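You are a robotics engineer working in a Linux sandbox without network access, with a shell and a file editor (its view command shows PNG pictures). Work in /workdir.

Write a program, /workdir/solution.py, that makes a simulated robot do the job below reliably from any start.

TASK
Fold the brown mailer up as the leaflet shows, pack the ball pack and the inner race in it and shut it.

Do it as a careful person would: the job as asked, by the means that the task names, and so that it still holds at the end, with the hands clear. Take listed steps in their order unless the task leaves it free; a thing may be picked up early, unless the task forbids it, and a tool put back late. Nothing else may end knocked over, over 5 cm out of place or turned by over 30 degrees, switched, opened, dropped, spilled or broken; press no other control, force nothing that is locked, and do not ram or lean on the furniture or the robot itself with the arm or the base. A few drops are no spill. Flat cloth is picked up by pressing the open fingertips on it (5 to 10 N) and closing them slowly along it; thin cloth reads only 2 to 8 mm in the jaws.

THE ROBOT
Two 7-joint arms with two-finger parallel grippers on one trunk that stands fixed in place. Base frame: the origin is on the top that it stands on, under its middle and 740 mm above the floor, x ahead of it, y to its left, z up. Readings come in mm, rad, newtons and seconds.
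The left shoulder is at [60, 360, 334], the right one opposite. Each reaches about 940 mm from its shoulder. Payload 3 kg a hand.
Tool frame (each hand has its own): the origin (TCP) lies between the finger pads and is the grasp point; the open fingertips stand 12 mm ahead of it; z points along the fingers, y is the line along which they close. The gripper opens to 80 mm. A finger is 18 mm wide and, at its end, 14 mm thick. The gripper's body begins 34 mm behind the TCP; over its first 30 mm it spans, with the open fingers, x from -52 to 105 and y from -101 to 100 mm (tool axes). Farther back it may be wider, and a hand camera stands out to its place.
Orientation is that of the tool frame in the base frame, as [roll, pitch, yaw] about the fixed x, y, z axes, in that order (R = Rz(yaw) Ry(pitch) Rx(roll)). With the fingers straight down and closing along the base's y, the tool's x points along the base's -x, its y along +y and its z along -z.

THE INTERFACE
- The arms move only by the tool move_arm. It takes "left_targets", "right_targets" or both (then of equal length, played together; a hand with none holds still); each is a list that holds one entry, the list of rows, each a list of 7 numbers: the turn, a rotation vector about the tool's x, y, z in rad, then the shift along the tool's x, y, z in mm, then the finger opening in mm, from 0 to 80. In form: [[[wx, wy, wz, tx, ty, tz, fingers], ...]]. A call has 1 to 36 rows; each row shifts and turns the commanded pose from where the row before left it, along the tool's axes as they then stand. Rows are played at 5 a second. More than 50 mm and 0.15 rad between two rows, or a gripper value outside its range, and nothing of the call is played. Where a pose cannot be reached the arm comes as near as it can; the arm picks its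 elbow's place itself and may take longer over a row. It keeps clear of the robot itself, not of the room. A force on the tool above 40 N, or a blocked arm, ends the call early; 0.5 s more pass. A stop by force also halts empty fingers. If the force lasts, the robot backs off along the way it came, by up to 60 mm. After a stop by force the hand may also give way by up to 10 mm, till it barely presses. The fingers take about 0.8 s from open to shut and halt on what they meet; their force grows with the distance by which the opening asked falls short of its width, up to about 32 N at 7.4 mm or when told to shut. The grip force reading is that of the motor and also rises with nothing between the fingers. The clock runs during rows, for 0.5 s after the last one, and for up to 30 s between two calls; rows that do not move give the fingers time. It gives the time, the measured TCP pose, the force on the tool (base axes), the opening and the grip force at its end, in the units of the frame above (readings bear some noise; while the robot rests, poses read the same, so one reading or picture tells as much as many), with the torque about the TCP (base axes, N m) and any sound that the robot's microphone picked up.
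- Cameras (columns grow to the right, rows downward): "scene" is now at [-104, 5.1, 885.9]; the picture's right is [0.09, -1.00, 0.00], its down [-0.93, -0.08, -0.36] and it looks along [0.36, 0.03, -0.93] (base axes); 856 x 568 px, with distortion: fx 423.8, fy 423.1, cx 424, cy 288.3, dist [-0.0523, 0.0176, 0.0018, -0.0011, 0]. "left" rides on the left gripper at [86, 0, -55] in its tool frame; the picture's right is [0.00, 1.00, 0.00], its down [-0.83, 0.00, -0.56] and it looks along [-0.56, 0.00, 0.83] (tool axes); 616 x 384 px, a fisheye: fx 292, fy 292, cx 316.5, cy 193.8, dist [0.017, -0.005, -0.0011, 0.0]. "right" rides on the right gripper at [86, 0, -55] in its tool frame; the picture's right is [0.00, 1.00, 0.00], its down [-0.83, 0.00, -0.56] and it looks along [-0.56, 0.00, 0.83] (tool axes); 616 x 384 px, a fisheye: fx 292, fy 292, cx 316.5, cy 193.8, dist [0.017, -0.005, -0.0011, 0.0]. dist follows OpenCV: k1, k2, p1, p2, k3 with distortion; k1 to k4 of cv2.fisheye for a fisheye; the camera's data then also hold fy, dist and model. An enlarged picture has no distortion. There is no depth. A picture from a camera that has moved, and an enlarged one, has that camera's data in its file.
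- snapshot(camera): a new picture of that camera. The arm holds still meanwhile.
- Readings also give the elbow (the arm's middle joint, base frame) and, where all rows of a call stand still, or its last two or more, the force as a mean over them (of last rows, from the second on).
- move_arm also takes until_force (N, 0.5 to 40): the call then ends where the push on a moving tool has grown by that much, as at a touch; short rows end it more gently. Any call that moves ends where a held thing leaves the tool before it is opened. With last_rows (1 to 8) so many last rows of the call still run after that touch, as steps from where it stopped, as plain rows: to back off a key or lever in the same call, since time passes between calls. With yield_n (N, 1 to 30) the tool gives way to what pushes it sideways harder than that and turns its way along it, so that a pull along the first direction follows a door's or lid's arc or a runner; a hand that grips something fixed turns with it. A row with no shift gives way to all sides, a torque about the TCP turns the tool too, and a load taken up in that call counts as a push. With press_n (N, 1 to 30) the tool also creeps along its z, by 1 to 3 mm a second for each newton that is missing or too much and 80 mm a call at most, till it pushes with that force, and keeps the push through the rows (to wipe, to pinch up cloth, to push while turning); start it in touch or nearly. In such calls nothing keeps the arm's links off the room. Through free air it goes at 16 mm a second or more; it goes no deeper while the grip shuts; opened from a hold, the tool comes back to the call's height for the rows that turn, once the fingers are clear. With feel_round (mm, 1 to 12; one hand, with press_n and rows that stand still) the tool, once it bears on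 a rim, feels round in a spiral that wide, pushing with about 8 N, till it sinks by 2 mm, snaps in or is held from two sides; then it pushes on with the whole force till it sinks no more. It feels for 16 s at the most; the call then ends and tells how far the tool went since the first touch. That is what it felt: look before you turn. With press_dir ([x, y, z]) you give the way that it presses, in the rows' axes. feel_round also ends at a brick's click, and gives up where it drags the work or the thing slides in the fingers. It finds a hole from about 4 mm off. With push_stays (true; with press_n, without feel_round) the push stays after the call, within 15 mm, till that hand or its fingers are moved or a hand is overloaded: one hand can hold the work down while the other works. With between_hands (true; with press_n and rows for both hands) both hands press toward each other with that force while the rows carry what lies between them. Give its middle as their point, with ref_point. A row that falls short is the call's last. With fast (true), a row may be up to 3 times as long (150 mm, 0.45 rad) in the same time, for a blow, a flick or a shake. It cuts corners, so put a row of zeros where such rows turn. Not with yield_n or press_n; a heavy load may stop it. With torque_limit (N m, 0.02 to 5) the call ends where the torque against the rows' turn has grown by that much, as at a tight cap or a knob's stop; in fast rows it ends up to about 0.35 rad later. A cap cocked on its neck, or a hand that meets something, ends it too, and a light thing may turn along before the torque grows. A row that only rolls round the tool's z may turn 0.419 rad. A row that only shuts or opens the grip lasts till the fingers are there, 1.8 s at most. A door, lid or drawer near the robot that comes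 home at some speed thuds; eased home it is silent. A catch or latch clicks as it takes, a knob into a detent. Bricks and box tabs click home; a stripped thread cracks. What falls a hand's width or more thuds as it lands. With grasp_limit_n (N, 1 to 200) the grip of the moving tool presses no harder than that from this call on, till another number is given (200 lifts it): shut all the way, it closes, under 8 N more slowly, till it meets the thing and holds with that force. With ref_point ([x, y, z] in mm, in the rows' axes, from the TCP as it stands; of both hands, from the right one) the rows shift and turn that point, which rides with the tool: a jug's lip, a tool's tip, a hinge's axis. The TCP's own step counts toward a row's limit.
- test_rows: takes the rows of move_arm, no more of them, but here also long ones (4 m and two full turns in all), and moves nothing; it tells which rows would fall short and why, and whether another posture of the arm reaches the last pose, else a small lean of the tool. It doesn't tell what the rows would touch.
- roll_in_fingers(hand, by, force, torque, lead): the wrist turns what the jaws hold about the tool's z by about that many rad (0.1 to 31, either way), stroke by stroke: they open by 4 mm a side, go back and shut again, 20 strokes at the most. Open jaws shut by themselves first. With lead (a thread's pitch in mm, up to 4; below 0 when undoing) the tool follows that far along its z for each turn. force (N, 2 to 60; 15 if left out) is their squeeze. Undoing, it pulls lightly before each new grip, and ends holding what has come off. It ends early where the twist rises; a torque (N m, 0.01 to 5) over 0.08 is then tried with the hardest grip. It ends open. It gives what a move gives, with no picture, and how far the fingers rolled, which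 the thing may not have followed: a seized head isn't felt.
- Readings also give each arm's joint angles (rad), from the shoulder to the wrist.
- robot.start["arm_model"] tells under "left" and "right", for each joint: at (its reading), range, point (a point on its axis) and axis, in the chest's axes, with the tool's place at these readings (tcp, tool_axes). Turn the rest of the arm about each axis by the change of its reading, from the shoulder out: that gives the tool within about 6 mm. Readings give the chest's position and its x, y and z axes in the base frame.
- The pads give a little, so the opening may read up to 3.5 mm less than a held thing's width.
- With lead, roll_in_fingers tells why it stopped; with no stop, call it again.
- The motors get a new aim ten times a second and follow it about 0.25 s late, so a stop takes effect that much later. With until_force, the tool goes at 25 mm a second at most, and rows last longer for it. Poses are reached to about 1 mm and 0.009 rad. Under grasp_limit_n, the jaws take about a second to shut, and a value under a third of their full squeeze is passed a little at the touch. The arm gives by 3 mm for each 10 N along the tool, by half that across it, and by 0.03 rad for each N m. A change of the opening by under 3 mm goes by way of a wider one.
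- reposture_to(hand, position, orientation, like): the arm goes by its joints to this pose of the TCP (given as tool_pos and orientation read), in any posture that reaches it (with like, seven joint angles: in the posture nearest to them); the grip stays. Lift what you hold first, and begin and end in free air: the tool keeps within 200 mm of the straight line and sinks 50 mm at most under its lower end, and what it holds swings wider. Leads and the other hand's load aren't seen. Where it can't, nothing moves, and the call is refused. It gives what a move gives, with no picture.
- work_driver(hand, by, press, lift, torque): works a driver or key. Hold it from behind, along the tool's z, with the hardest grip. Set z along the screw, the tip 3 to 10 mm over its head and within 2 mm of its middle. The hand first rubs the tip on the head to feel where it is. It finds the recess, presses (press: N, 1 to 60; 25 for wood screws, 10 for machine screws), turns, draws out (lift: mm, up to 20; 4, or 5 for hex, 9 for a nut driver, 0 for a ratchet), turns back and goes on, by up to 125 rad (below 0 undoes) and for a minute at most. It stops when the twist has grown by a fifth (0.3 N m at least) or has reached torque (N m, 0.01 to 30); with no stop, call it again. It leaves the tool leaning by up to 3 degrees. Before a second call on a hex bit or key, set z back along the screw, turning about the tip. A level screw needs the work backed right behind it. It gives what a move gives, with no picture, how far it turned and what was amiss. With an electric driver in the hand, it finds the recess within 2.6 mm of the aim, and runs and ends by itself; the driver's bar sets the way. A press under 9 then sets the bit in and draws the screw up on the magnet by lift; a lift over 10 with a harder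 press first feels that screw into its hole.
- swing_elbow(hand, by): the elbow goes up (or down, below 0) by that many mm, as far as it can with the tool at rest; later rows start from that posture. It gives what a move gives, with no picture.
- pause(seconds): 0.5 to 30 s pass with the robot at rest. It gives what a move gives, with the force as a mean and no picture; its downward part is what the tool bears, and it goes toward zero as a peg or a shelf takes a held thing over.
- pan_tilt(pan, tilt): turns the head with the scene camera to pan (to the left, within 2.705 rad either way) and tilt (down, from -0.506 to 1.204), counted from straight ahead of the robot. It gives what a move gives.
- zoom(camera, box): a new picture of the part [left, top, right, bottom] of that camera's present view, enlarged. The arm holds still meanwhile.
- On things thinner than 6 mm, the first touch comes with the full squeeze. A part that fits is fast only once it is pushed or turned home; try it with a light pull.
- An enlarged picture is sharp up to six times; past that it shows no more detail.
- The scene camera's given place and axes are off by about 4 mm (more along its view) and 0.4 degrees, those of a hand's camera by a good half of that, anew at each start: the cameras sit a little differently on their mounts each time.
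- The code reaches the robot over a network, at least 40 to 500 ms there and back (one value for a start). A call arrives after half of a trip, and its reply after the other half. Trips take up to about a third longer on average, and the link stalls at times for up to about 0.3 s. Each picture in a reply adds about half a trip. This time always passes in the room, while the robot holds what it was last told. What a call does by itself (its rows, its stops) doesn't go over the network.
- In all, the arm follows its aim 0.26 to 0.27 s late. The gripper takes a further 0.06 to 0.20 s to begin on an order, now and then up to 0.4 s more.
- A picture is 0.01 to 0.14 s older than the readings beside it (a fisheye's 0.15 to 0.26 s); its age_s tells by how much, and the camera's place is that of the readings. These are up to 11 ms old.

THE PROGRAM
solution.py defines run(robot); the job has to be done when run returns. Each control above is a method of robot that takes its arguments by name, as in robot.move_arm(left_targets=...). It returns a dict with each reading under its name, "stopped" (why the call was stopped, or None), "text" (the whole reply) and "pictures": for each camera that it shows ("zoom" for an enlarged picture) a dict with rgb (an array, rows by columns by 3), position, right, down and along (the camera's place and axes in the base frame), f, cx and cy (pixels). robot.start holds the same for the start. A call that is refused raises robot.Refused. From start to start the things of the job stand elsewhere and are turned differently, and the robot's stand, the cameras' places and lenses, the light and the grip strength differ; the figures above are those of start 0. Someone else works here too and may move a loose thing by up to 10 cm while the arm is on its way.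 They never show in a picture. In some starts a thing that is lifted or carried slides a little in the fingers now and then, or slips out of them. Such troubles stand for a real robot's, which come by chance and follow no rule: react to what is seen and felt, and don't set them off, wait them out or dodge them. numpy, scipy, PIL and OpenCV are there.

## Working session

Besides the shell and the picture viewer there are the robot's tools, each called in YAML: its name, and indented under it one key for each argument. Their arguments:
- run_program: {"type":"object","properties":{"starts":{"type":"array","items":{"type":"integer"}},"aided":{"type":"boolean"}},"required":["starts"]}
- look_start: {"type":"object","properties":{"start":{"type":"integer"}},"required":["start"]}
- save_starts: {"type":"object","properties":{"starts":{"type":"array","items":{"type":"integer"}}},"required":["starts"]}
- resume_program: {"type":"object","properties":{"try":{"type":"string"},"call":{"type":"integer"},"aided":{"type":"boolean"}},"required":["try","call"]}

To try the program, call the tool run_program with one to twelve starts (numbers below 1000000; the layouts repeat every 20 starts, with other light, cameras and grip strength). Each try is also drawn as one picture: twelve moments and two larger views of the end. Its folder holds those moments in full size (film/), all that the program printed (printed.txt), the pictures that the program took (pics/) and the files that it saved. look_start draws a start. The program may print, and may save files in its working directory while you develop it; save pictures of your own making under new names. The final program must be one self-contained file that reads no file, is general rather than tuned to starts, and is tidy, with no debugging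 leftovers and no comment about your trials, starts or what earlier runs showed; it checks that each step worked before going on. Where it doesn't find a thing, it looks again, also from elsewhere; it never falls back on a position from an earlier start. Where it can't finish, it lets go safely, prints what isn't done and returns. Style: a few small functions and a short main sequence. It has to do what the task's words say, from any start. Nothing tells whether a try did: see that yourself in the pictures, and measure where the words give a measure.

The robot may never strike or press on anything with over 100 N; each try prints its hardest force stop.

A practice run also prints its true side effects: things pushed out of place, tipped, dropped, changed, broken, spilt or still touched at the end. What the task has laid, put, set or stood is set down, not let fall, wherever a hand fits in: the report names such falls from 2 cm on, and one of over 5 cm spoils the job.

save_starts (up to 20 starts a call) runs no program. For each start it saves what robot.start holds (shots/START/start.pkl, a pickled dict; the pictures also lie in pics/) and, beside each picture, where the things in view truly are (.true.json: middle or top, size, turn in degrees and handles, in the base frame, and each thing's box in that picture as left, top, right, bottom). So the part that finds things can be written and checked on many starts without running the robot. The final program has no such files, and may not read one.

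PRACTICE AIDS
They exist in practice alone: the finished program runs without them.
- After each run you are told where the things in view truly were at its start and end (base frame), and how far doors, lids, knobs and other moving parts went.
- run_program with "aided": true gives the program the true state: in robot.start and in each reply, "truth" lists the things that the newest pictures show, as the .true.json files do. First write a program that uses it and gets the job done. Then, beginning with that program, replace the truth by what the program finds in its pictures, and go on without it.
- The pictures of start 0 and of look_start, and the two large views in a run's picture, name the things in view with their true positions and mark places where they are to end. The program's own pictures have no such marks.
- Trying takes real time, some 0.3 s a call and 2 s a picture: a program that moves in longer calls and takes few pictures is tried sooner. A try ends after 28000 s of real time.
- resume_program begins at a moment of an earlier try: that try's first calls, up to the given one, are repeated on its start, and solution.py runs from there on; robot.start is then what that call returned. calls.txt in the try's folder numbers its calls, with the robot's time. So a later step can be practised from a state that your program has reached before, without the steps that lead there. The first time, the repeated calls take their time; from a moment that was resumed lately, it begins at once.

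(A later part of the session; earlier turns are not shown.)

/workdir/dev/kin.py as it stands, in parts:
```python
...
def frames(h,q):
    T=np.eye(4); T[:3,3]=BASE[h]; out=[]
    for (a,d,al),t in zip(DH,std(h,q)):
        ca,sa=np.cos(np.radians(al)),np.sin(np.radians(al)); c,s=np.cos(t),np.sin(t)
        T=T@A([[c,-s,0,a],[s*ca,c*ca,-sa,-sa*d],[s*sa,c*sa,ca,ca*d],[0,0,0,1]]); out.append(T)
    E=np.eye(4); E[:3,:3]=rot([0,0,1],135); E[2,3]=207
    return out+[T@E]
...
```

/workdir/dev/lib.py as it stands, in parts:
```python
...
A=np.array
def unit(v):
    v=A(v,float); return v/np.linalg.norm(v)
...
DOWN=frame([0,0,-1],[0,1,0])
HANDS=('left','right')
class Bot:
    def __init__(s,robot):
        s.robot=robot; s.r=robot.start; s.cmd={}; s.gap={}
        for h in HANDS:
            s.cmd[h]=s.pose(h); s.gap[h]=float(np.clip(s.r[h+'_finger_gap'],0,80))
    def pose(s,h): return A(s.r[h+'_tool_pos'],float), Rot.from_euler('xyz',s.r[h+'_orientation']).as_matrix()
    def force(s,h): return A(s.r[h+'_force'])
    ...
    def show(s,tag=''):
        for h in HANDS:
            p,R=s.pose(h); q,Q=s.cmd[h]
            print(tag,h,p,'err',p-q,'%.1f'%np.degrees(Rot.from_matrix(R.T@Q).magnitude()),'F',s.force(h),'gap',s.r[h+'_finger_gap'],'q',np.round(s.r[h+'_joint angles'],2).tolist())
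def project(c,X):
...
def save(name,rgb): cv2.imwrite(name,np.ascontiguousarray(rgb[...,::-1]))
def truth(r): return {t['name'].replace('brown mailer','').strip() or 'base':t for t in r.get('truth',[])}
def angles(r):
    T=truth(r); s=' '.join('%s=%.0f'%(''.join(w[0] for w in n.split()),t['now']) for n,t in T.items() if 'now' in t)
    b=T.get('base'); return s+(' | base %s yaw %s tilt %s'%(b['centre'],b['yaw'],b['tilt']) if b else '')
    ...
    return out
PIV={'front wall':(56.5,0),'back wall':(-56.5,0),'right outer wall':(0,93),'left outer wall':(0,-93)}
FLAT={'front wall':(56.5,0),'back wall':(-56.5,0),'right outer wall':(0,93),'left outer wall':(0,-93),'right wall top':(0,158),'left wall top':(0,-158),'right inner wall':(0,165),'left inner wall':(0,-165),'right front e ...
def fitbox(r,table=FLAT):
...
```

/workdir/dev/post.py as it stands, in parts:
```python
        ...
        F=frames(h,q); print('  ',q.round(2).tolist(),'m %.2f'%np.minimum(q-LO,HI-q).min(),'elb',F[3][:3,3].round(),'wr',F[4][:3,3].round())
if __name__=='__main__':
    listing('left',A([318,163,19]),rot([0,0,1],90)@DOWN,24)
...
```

View /workdir/runs/019_start10/film.png

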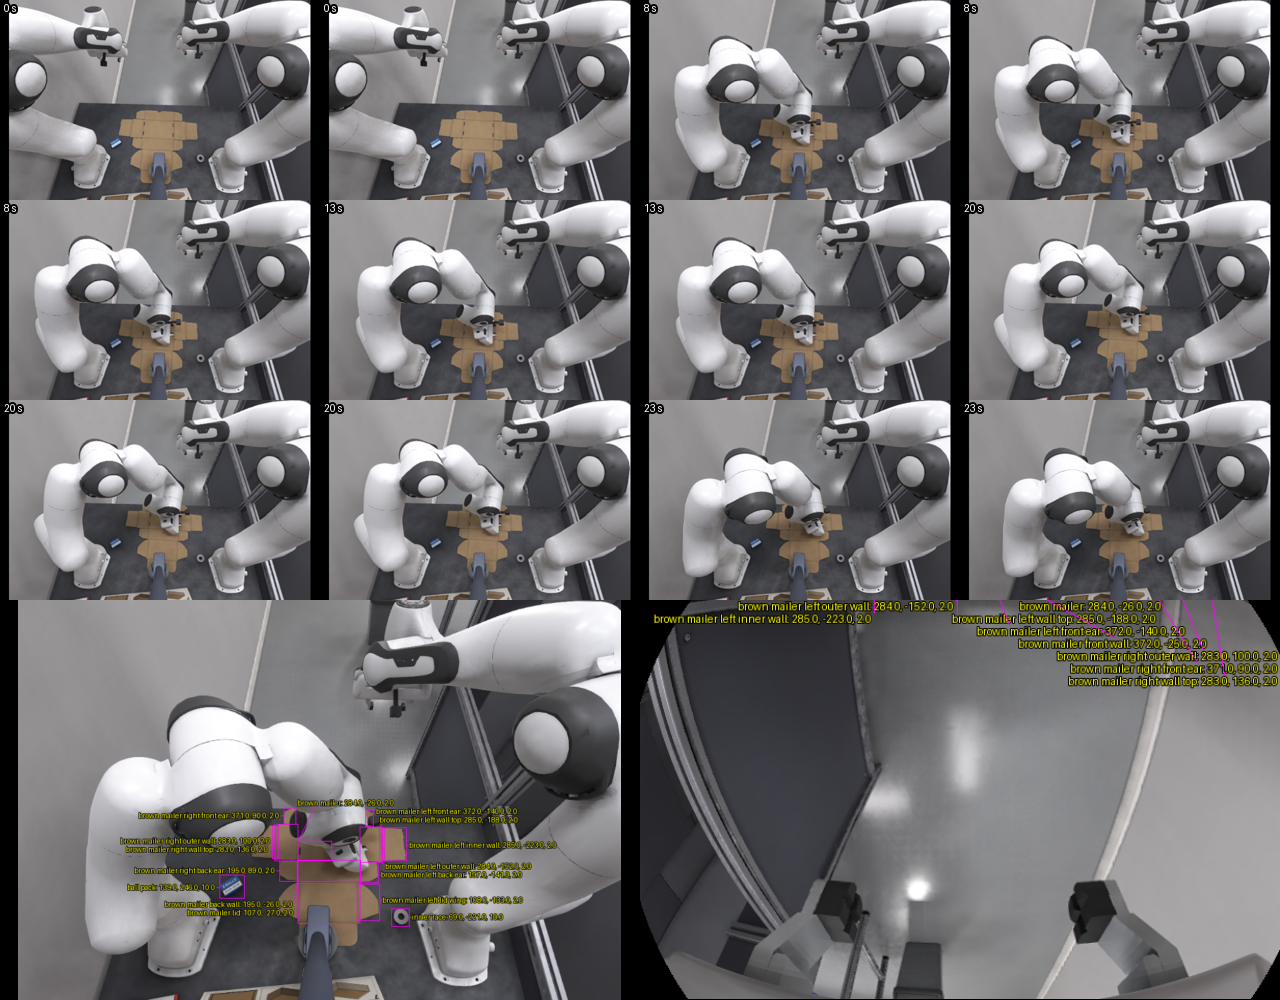

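```bash
cd /workdir/dev; cat > twin.py <<'E'
"""Rough offline stand-in (floating hands + my guess of the card) for checking motion geometry."""
import mujoco, copy
from lib import *
from PIL import Image, ImageDraw
from scipy.spatial import ConvexHull
def rect(x0,x1,y0,y1): return [(x0,y0),(x1,y0),(x1,y1),(x0,y1)]
def mir(P,sx,sy): return [(x*sx,y*sy) for x,y in P]
PAN={'base':(None,(0,0),None,0,[rect(-56.5,56.5,-85,85)]+[mir(r,1,s) for s in (1,-1) for r in (rect(-56.5,56.5,89.5,93),rect(-18,18,85,89.5),rect(42,56.5,85,89.5),rect(-56.5,-42,85,89.5))]),
 'front wall':('base',(56.5,0),(0,-1,0),180,[rect(56.5,122.5,-90,90)]),
 'back wall':('base',(-56.5,0),(0,1,0),180,[rect(-121.5,-56.5,-90,90)]),
 'lid':('back wall',(-121.5,0),(0,1,0),165,[rect(-232,-121.5,-82.5,82.5)]),
 'tuck':('lid',(-232,0),(0,1,0),155,[[(-232,-77.5),(-232,77.5),(-266,77.5),(-284,70),(-291,52),(-291,-52),(-284,-70),(-266,-77.5)]])}
for n,s in (('right',1),('left',-1)):
    ear=[(60,89.5),(120,89.5),(119,118),(104,143),(60,143)]
    PAN[n+' front ear']=('front wall',(89.5,89.5*s),(s,0,0),60,[mir(ear,1,s)])
    PAN[n+' back ear']=('back wall',(-89.5,89.5*s),(s,0,0),60,[mir(ear,-1,s)])
    PAN[n+' outer wall']=('base',(0,93*s),(s,0,0),117,[mir(rect(-58.5,58.5,93,158),1,s)])
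    PAN[n+' wall top']=(n+' outer wall',(0,158*s),(s,0,0),110,[mir(rect(-54,54,158,165),1,s)])
    PAN[n+' inner wall']=(n+' wall top',(0,165*s),(s,0,0),108,[mir([(-54,165),(54,165),(51.5,228.3),(-51.5,228.3)],1,s)])
    PAN[n+' lid wing']=('lid',(-175,82.5*s),(s,0,0),100,[mir([(-125,82.5),(-127,97),(-134,112),(-149,128),(-171,138),(-206,138),(-226,88),(-226,82.5)],1,s)])
def fmt(v): return ' '.join('%.6g'%x for x in np.ravel(v))
def boxpts(x,y,z): return [(a,b,c) for a in x for b in y for c in z]
HANDG={'body':boxpts((-20,20),(-102,102),(-110,-34)),'blackbox':boxpts((-52,-20),(-17,17),(-82,-45)),'camera':boxpts((76,112),(-18,18),(-84,-48)),
 'bracket':boxpts((20,80),(-15,15),(-100,-75)),'link7':[(46*np.cos(a),46*np.sin(a),z) for a in np.arange(12)*np.pi/6 for z in (-110,-290)]}
FING={'tip':boxpts((-9,9),(0,14.5),(-6,10.6))+boxpts((-7.6,7.6),(1.2,13.1),(12,)),'stem':boxpts((-9,9),(0.3,14.5),(-6,))+boxpts((-10.5,10.5),(0.3,26),(-22,-34))}
def build(edge,items):
    meshes=[]; V={}
    def geom(name,pts,extra):
        pts=A(pts,float); V[name]=pts; meshes.append('<mesh name="%s" vertex="%s"/>'%(name,fmt(pts/1000))); return '<geom name="%s" type="mesh" mesh="%s" %s/>'%(name,name,extra)
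    def panel(n):
        par,piv,ax,L,polys=PAN[n]; o=A(piv,float)-(A(PAN[par][1]) if par else 0)
        s='<body name="%s" pos="%s 0">'%(n,fmt(o/1000))+('<joint name="%s" axis="%s" armature="2e-5" damping="0.002"/>'%(n,fmt(ax)) if par else '<joint type="free" armature="0" damping="0"/>')
        for k,P in enumerate(polys):
            P=A(P,float)-piv; pts=[(x,y,z) for x,y in P for z in (-1.5,1.5)]; ex='density="170" priority="1" friction="0.35" contype="1" conaffinity="7"'
            if len(P)==4 and len(set(P[:,0]))==2:
                V['%s/%d'%(n,k)]=A(pts); s+='<geom name="%s/%d" type="box" pos="%s 0" size="%s 0.0015" %s/>'%(n,k,fmt(P.mean(0)/1000),fmt(np.ptp(P,axis=0)/2000),ex)
            else: s+=geom('%s/%d'%(n,k),pts,ex)
        return s+''.join(panel(c) for c in PAN if PAN[c][0]==n)+'</body>'
    body=panel('base'); eq=''
    for h,ct,ca in (('left',2,5),('right',4,3)):
        ex='contype="%d" conaffinity="%d" mass="0" friction="1"'%(ct,ca)
        body+='<body name="H%s" gravcomp="1"><freejoint/><inertial pos="0 0 0" mass="3" diaginertia=".02 .02 .02"/>'%h+''.join(geom('H%s %s'%(h,k),v,ex) for k,v in HANDG.items())
        for s in (1,-1):
            body+='<body name="H%s%d" gravcomp="1"><joint name="H%s%d" type="slide" axis="0 %d 0" range="0 0.04" damping="60" armature="0.3"/><inertial pos="0 0 0" mass=".02" diaginertia="1e-5 1e-5 1e-5"/>'%(h,s,h,s,s)+''.join(geom('H%s %s%d'%(h,k,s),A(v)*[1,s,1],ex) for k,v in FING.items())+'</body>'
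        body+='</body>'; eq+='<joint joint1="H%s1" joint2="H%s-1" solref="0.004 1"/>'%(h,h)
    V['table']=A(boxpts((-100,edge),(-480,525),(-40,0)),float)
    for n,(p,yaw,pts,m) in items.items():
        body+='<body name="%s" pos="%s" euler="0 0 %g"><freejoint/>%s</body>'%(n,fmt(A(p)/1000),np.radians(yaw),geom(n,pts,'mass="%g" friction="0.6" contype="1" conaffinity="7"'%m))
    xml='''<mujoco><compiler angle="radian"/><option timestep="0.001" integrator="implicitfast" cone="elliptic" impratio="10"><flag multiccd="enable"/></option>
<default><geom solref="0.003 1" solimp="0.98 0.999 0.0005"/></default><asset>%s</asset><worldbody><geom name="table" type="box" pos="%s" size="%s" contype="1" conaffinity="7"/>%s</worldbody><equality>%s</equality></mujoco>'''%(''.join(meshes),fmt(V['table'].mean(0)/1000),fmt(np.ptp(V['table'],axis=0)/2000),body,eq)
    return mujoco.MjModel.from_xml_string(xml),V
class Twin:
    class Refused(Exception): pass
    def __init__(s,x=230,y=0,yaw=90,edge=400,items=None,setk=0.585):
        s.m,s.V=build(edge,items or {}); s.d=mujoco.MjData(s.m); m,d=s.m,s.d; s.setk=setk; s.items=list(items or {})
        s.names=[n for n in PAN if n!='base']; s.j=A([m.joint(n).id for n in s.names]); s.qa=m.jnt_qposadr[s.j]; s.L=A([PAN[n][3] for n in s.names])/180
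        s.tmax=np.zeros(len(s.j)); s.tr=np.zeros(len(s.j)); s.place(x,y,yaw)
        s.cmd={}; s.gap={h:80. for h in HANDS}; s.lim={h:32. for h in HANDS}; s.stay={}; s.F={h:np.zeros(3) for h in HANDS}; s.hits={}; s.frames=[]; s.trace=[]; s.lock={}
        s.H={h:(m.body('H'+h).id,m.jnt_qposadr[m.body('H'+h).jntadr[0]],m.body('H'+h).dofadr[0]) for h in HANDS}
        for h,y in (('left',218),('right',-178)): s.put(h,A([577,y,320.]),DOWN,80)
        s.bad=A([m.geom(i).name.startswith('H') and 'tip' not in m.geom(i).name and 'stem' not in m.geom(i).name for i in range(m.ngeom)]); s.ish=A([m.geom(i).name.startswith('H') for i in range(m.ngeom)])
        mujoco.mj_forward(m,d); s.start=s.reply(None)
    def place(s,x,y,yaw): s.d.qpos[:7]=[x/1000,y/1000,0.0015,*Rot.from_euler('z',yaw-90,degrees=True).as_quat()[[3,0,1,2]]]
    def crease(s,**kw):
        for n,a in kw.items():
            i=s.names.index(n.replace('_',' ')); s.tmax[i]=a; s.tr[i]=max(0,s.setk*a-6); s.d.qpos[s.qa[i]]=np.radians(s.tr[i])
    def put(s,h,p,R,gap=None):
        _,q,v=s.H[h]; s.d.qpos[q:q+7]=[*(p/1000),*Rot.from_matrix(R).as_quat()[[3,0,1,2]]]; s.d.qvel[v:v+6]=0; s.cmd[h]=(A(p,float),R)
        if gap is not None: s.d.qpos[q+7:q+9]=gap/2000; s.gap[h]=gap
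        mujoco.mj_forward(s.m,s.d)
    def pose(s,h): b=s.H[h][0]; return s.d.xpos[b]*1000,s.d.xmat[b].reshape(3,3).copy()
    def tick(s):
        m,d=s.m,s.d; th=np.degrees(d.qpos[s.qa]); s.tmax=np.maximum(s.tmax,th); k=s.setk
        s.tr=np.minimum(np.maximum(s.tr,k*th-6),k*th+np.maximum(0.26*s.tmax,6)+(k-0.585)*0)
        top=np.maximum(s.tmax,10); K=np.interp(top,[10,55,86,114],[.28,.27,.19,.17])*s.L/np.radians(top-np.maximum(0,k*top-6))
        m.jnt_stiffness[s.j]=K; m.qpos_spring[s.qa]=np.radians(s.tr)
        for n in ('left','right'):
            i=[s.names.index(n+w) for w in (' outer wall',' wall top',' inner wall')]
            if n not in s.lock:
                b=m.body(n+' inner wall').id; sg=1 if n=='right' else -1; e=d.xmat[1].reshape(3,3).T@(d.xpos[b]+d.xmat[b].reshape(3,3)@[0,.067*sg,0]-d.xpos[1])*1000
                if th[i].sum()>250 and e[1]*sg>85 and e[2]<1: s.lock[n]=d.time; print('  [click %s]'%n)
            if n in s.lock: m.jnt_stiffness[s.j[i]]=15; m.qpos_spring[s.qa[i]]=np.pi/2; m.dof_armature[m.jnt_dofadr[s.j[i]]]=1e-4
        for h in HANDS:
            b,q,v=s.H[h]; p,R=s.pose(h); c,C=s.cmd[h]; e=R.T@(c-p); f=R@(e*[6.7,6.7,3.3]); E=C@R.T
            w=0.5*A([E[2,1]-E[1,2],E[0,2]-E[2,0],E[1,0]-E[0,1]]); vel=s.vel.get(h,(0,0)) if hasattr(s,'vel') else (0,0)
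            f=f+220*(vel[0]-d.qvel[v:v+3]); d.xfrc_applied[b,:3]=f; d.xfrc_applied[b,3:]=33*w+1.4*(vel[1]-R@d.qvel[v+3:v+6])
            s.F[h]+=(-f-s.F[h])*0.05
            g=np.clip((s.gap[h]/2000-d.qpos[q+7])*(8650 if s.gap[h]>0.1 else 1e5),-s.lim[h],32); d.qfrc_applied[v+6:v+8]=g if abs(g)<3.2 or d.qvel[v+6]*np.sign(g)<0.045 else np.sign(g)*3
        mujoco.mj_step(m,d,2)
    def watch(s):
        d=s.d
        for c in d.contact:
            a,b=c.geom
            if c.dist<0 and (s.bad[a] or s.bad[b] or (s.ish[a] and s.ish[b] and s.m.geom(a).name[:3]!=s.m.geom(b).name[:3])): s.hits.setdefault((s.m.geom(a).name,s.m.geom(b).name),round(d.time,1))
    def glide(s,goal,T,press=None,until=None):
        n=int(round(T/0.002)); p0={h:s.cmd[h] for h in goal}; w={h:Rot.from_matrix(goal[h][1]@p0[h][1].T).as_rotvec() for h in goal}
        dR={h:Rot.from_rotvec(w[h]/n).as_matrix() for h in goal}; dp={h:(goal[h][0]-p0[h][0])/n for h in goal}; s.vel={h:(dp[h]/2,w[h]/T) for h in goal}
        for k in range(n):
            for h in goal: s.cmd[h]=(s.cmd[h][0]+dp[h],dR[h]@s.cmd[h][1])
            for h,(dv,f) in (press or {}).items(): s.cmd[h]=(s.cmd[h][0]+dv*np.clip(2*(f+s.F[h]@dv),-16,16)*0.002,s.cmd[h][1])
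            s.tick()
            if k%10==0:
                s.watch()
                for h in HANDS:
                    if np.linalg.norm(s.F[h])>40: s.vel={}; return 'stopped: %s hand force passed its limit at 40 N'%h
                for h in goal:
                    if until and np.linalg.norm(s.F[h]-until[1][h])>until[0]: s.vel={}; return 'changed by as much as was asked'
        s.vel={}
    def move_arm(s,left_targets=None,right_targets=None,until_force=None,press_n=None,press_dir=None,push_stays=False,grasp_limit_n=None,**kw):
        rows={h:t[0] for h,t in (('left',left_targets),('right',right_targets)) if t}; why=None
        for h in HANDS:
            if h in rows: s.stay.pop(h,None); s.lim[h]=min(32,grasp_limit_n or s.lim[h])
            elif h not in s.stay: s.cmd[h]=s.pose(h)
        press={h:(s.cmd[h][1]@unit(press_dir or [0,0,1]),press_n) for h in rows} if press_n else {}; f0={h:s.F[h].copy() for h in HANDS}
        for k in range(len(next(iter(rows.values())))):
            goal={}
            for h in rows:
                r=A(rows[h][k]); p,R=s.cmd[h]; assert np.linalg.norm(r[3:6])<=50 and (np.linalg.norm(r[:3])<=0.15 or (np.linalg.norm(r[:2])<1e-6 and abs(r[2])<0.42)),r
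                goal[h]=(p+R@r[3:6],R@Rot.from_rotvec(r[:3]).as_matrix()); s.gap[h]=r[6]
            T=max([0.2]+[np.linalg.norm(rows[h][k][3:6])/25 for h in rows if until_force])
            why=s.glide(goal,T,{**s.stay,**press},until_force and (until_force,f0)); s.trace.append({h:s.cmd[h] for h in HANDS})
            if s.film: s.snap()
            if why:
                for h in rows: s.cmd[h]=s.pose(h)
                break
        s.glide({},0.5,{**s.stay,**press})
        if push_stays: s.stay.update(press)
        return s.reply(why)
    film=False
    def pause(s,seconds): s.glide({},min(seconds,1),s.stay); return s.reply(None)
    def snapshot(s,camera): return s.reply(None)
    def reposture_to(s,hand,position,orientation,like=None):
        s.put(hand,A(position,float),Rot.from_euler('xyz',orientation).as_matrix()); s.trace.append({**s.cmd,'like':(hand,like)}); return s.reply(None)
    def reply(s,why):
        d=s.d; r={'time':d.time,'stopped':why,'text':'','pictures':{}}
        for h in HANDS:
            p,R=s.pose(h); r.update({h+'_tool_pos':p,h+'_orientation':Rot.from_matrix(R).as_euler('xyz'),h+'_force':s.F[h].copy(),h+'_finger_gap':d.qpos[s.H[h][1]+7]*2000,h+'_joint angles':[.2,0,.1,2.1,0,1,.3]})
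        R=d.xmat[1].reshape(3,3); T=[{'name':'brown mailer','centre':(d.xpos[1]*1000).round(1).tolist(),'yaw':round(90+np.degrees(np.arctan2(R[1,0],R[0,0])),1),'tilt':round(np.degrees(np.arccos(min(1,R[2,2]))))}]
        T+=[{'name':'brown mailer '+n,'now':np.degrees(d.qpos[a]),'pivot':d.body(n).xpos*1000} for n,a in zip(s.names,s.qa)]
        T+=[{'name':n,'centre':(d.body(n).xpos*1000).round(1).tolist(),'yaw':np.degrees(np.arctan2(d.body(n).xmat[3],d.body(n).xmat[0]))} for n in s.items]
        r['truth']=T
        if s.hits: print('  [hits]',s.hits); s.hits={}
        return r
    def snap(s):
        s.frames.append((s.d.time,{n:(s.d.xmat[b].reshape(3,3)@v.T).T+s.d.xpos[b]*1000 for n,v in s.V.items() for b in [s.m.geom(n).bodyid[0]]}))
    def state(s): return pickle.dumps((s.d.qpos.copy(),s.tmax,s.tr,s.cmd,s.gap,s.lim,s.stay,s.lock))
    def restore(s,b):
        q,s.tmax,s.tr,s.cmd,s.gap,s.lim,s.stay,s.lock=pickle.loads(b); s.d.qpos[:len(q)]=q; s.d.qvel[:]=0; mujoco.mj_forward(s.m,s.d); s.start=s.reply(None)
def draw(fr,az,el,c,W=400,H=330,sc=0.8):
    t,G=fr; a,e=np.radians([az,el]); v=A([np.cos(e)*np.cos(a),np.cos(e)*np.sin(a),np.sin(e)]); r=A([-np.sin(a),np.cos(a),0]); u=np.cross(v,r)
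    img=np.full((H,W,3),235,np.uint8); zb=np.full((H,W),-1e9,np.float32); yy,xx=np.mgrid[:H,:W]
    for n,P in G.items():
        col=(90,90,95) if n=='table' else (120,160,230) if n.startswith('Hl') else (120,210,140) if n.startswith('Hr') else (230,120,80) if 'ear' in n or 'wing' in n else (215,175,115) if '/' in n else (200,60,200)
        Q=np.c_[(P-c)@r*sc+W/2,H/2-(P-c)@u*sc,(P-c)@v]; hull=ConvexHull(P)
        for f,q in zip(hull.simplices,hull.equations):
            if q[:3]@v<=1e-3: continue
            mk=np.zeros((H,W),np.uint8); cv2.fillConvexPoly(mk,np.round(Q[f,:2]*16).astype(np.int32),1,shift=4); mk=mk>0
            if not mk.any(): continue
            try: k=np.linalg.solve(np.c_[Q[f,:2],np.ones(3)],Q[f,2])
            except Exception: continue
            z=np.clip(k[0]*xx[mk]+k[1]*yy[mk]+k[2],Q[f,2].min(),Q[f,2].max()); w=z>zb[mk]; iy,ix=yy[mk][w],xx[mk][w]; zb[iy,ix]=z[w]; img[iy,ix]=A(col)*(0.62+0.38*(q[:3]@unit(v+0.6*u+0.5*r)))
    im=Image.fromarray(img); ImageDraw.Draw(im).text((3,3),'%.1f'%t,fill='red'); return im
def sheet(frames,views,c,n=8,cols=4,out='/workdir/pics/t.png',**kw):
    idx=np.unique(np.linspace(0,len(frames)-1,n).round().astype(int)); ims=[draw(frames[i],*v,A(c,float),**kw) for v in views for i in idx]; w,h=ims[0].size
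    S=Image.new('RGB',(w*cols,h*((len(ims)+cols-1)//cols)))
    for k,im in enumerate(ims): S.paste(im,(k%cols*w,k//cols*h))
    S.save(out)
if __name__=='__main__':
    import time
    T=Twin(); T.crease(front_wall=140,back_wall=140); t=time.time(); r=T.pause(1); print(time.time()-t,angles(r)); T.snap(); t=time.time(); sheet(T.frames,[(30,30),(90,10)],[300,0,100],sc=0.5); print(time.time()-t)
E
python3 twin.py
```

```text
0.5536360740661621 fw=76 bw=72 l=-0 t=-0 rfe=-0 rbe=-0 row=0 rwt=0 riw=-0 rlw=-0 lfe=-0 lbe=-0 low=0 lwt=0 liw=-0 llw=-0 | base [230.0, 0.0, 1.5] yaw 90.0 tilt 0
0.48465681076049805
```

```bash
cd /workdir; ls; cat dev/lib.py
```

```text
dev
pics
runs
shots
solution.py
start0
import numpy as np, json, pickle, cv2
from scipy.spatial.transform import Rotation as Rot, Slerp
np.set_printoptions(precision=1, suppress=True, linewidth=160)
A=np.array
def unit(v):
    v=A(v,float); return v/np.linalg.norm(v)
def frame(z,y=None,x=None):
    z=unit(z)
    if y is not None:
        y=A(y,float); y=unit(y-z*(y@z)); x=np.cross(y,z)
    else:
        x=A(x,float); x=unit(x-z*(x@z)); y=np.cross(z,x)
    return np.column_stack([x,y,z])
def rot(axis,deg): return Rot.from_rotvec(unit(axis)*np.radians(deg)).as_matrix()
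DOWN=frame([0,0,-1],[0,1,0])
HANDS=('left','right')
class Bot:
    def __init__(s,robot):
        s.robot=robot; s.r=robot.start; s.cmd={}; s.gap={}
        for h in HANDS:
            s.cmd[h]=s.pose(h); s.gap[h]=float(np.clip(s.r[h+'_finger_gap'],0,80))
    def pose(s,h): return A(s.r[h+'_tool_pos'],float), Rot.from_euler('xyz',s.r[h+'_orientation']).as_matrix()
    def force(s,h): return A(s.r[h+'_force'])
    def rows(s,h,poses,gaps):
        p,R=s.cmd[h]; out=[]
        for (q,Q),g in zip(poses,gaps):
            out.append([*Rot.from_matrix(R.T@Q).as_rotvec(),*(R.T@(q-p)),float(g)]); p,R=q,Q
        return [[float(v) for v in r] for r in out]
    def line(s,h,p,R=None,step=40,turn=0.13,n=None,start=None):
        p0,R0=start or s.cmd[h]; p=A(p,float); R=R0 if R is None else R
        w=Rot.from_matrix(R0.T@R).as_rotvec()
        n=n or max(1,int(np.ceil(max(np.linalg.norm(p-p0)/step,np.linalg.norm(w)/turn))))
        return [(p0+(p-p0)*k/n,R0@Rot.from_rotvec(w*k/n).as_matrix()) for k in range(1,n+1)]
    def play(s,paths,gaps=None,**kw):
        gaps=gaps or {}
        n=max(len(v) for v in paths.values())
        for k in range(0,n,36):
            args={}
            for h,P in paths.items():
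                P=list(P)+[P[-1]]*(n-len(P))
                g=gaps.get(h,s.gap[h]); g=list(g)+[g[-1]]*(n-len(g)) if np.ndim(g) else [g]*n
                args[h+'_targets']=[s.rows(h,P[k:k+36],g[k:k+36])]
                s.cmd[h]=P[k:k+36][-1]; s.gap[h]=g[k:k+36][-1]
            for h in HANDS:
                if h not in paths: s.cmd[h]=s.pose(h)
            s.r=s.robot.move_arm(**args,**kw)
            if 'press_n' in kw:
                for h in paths: s.cmd[h]=s.pose(h)
            if s.r['stopped']:
                if 'as much as was asked' not in s.r['stopped']: print('STOPPED',s.r['stopped'][:90])
                for h in paths: s.cmd[h]=s.pose(h)
                break
        return s.r
    def go(s,h,p,R=None,gap=None,step=40,turn=0.13,**kw):
        return s.play({h:s.line(h,p,R,step,turn)},{} if gap is None else {h:gap},**kw)
    def show(s,tag=''):
        for h in HANDS:
            p,R=s.pose(h); q,Q=s.cmd[h]
            print(tag,h,p,'err',p-q,'%.1f'%np.degrees(Rot.from_matrix(R.T@Q).magnitude()),'F',s.force(h),'gap',s.r[h+'_finger_gap'],'q',np.round(s.r[h+'_joint angles'],2).tolist())
def project(c,X):
    d=A(X,float)-A(c['position']); x,y,z=d@A(c['right']),d@A(c['down']),d@A(c['along'])
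    k=c.get('dist'); fy=c.get('fy',c['f'])
    if c.get('model')=='fisheye':
        r=np.hypot(x,y)+1e-9; t=np.arctan2(r,z); td=t*(1+k[0]*t**2+k[1]*t**4+k[2]*t**6+k[3]*t**8); u,v=x/r*td,y/r*td
    else:
        u,v=x/z,y/z
        if k is not None:
            r2=u*u+v*v; m=1+k[0]*r2+k[1]*r2**2+k[4]*r2**3
            u,v=u*m+2*k[2]*u*v+k[3]*(r2+2*u*u), v*m+k[2]*(r2+2*v*v)+2*k[3]*u*v
    return np.stack([u*c['f']+c['cx'],v*fy+c['cy']],-1)
def ray(c,uv):
    uv=A(uv,float); K=A([[c['f'],0,c['cx']],[0,c.get('fy',c['f']),c['cy']],[0,0,1]]); P=uv.reshape(-1,1,2)
    if c.get('model')=='fisheye': n=cv2.fisheye.undistortPoints(P,K,A(c['dist'],float))
    else: n=cv2.undistortPoints(P,K,A(c.get('dist',np.zeros(5)),float))
    n=n.reshape(uv.shape); return n[...,:1]*A(c['right'])+n[...,1:]*A(c['down'])+A(c['along'])
def onplane(c,uv,z):
    d=ray(c,uv); P=A(c['position']); return P+d*((z-P[2])/d[...,2:])
def load(path):
    j=json.load(open(path+'.json')); j['rgb']=cv2.imread(path+'.png')[...,::-1].copy(); return j
def save(name,rgb): cv2.imwrite(name,np.ascontiguousarray(rgb[...,::-1]))
def truth(r): return {t['name'].replace('brown mailer','').strip() or 'base':t for t in r.get('truth',[])}
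def angles(r):
    T=truth(r); s=' '.join('%s=%.0f'%(''.join(w[0] for w in n.split()),t['now']) for n,t in T.items() if 'now' in t)
    b=T.get('base'); return s+(' | base %s yaw %s tilt %s'%(b['centre'],b['yaw'],b['tilt']) if b else '')
class Box:
    def __init__(s,x,y,yaw): s.o=A([x,y,0.]); s.R=rot([0,0,1],yaw-90)
    def P(s,*p): return s.o+s.R@A(p if len(p)==3 else p[0],float)
    def loc(s,p): return s.R.T@(A(p)-s.o)
def truebox(r):
    t=truth(r); b=t['base']; return Box(b['centre'][0],b['centre'][1],b['yaw'])
def via(b,h,*poses,step=40,turn=0.13):
    out=[]; st=b.cmd[h]
    for p,R in poses:
        out+=b.line(h,p,R,step,turn,start=st); st=out[-1]
    return out
PIV={'front wall':(56.5,0),'back wall':(-56.5,0),'right outer wall':(0,93),'left outer wall':(0,-93)}
FLAT={'front wall':(56.5,0),'back wall':(-56.5,0),'right outer wall':(0,93),'left outer wall':(0,-93),'right wall top':(0,158),'left wall top':(0,-158),'right inner wall':(0,165),'left inner wall':(0,-165),'right front ear':(89.5,89.5),'left front ear':(89.5,-89.5),'right back ear':(-89.5,89.5),'left back ear':(-89.5,-89.5),'lid':(-121.5,0)}
def fitbox(r,table=FLAT):
    T=truth(r); a=[(0,0)]+[table[n] for n in T if n in table]; q=[T['base']['centre'][:2]]+[T[n]['pivot'][:2] for n in T if n in table]
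    a=A(a,float)@[1,1j]; q=A(q,float)@[1,1j]
    w=np.exp(1j*np.angle(((q-q.mean())*np.conj(a-a.mean())).sum())) if len(a)>2 else np.exp(1j*np.radians(T['base']['yaw']-90))
    o=q.mean()-w*a.mean()
    return Box(o.real,o.imag,90+np.degrees(np.angle(w)))
def tip(R,n,gap=0):
    m=R.T@unit(n); return R@A([8*np.tanh(m[0]*6),(13+gap/2)*np.tanh(m[1]*6),12])
```

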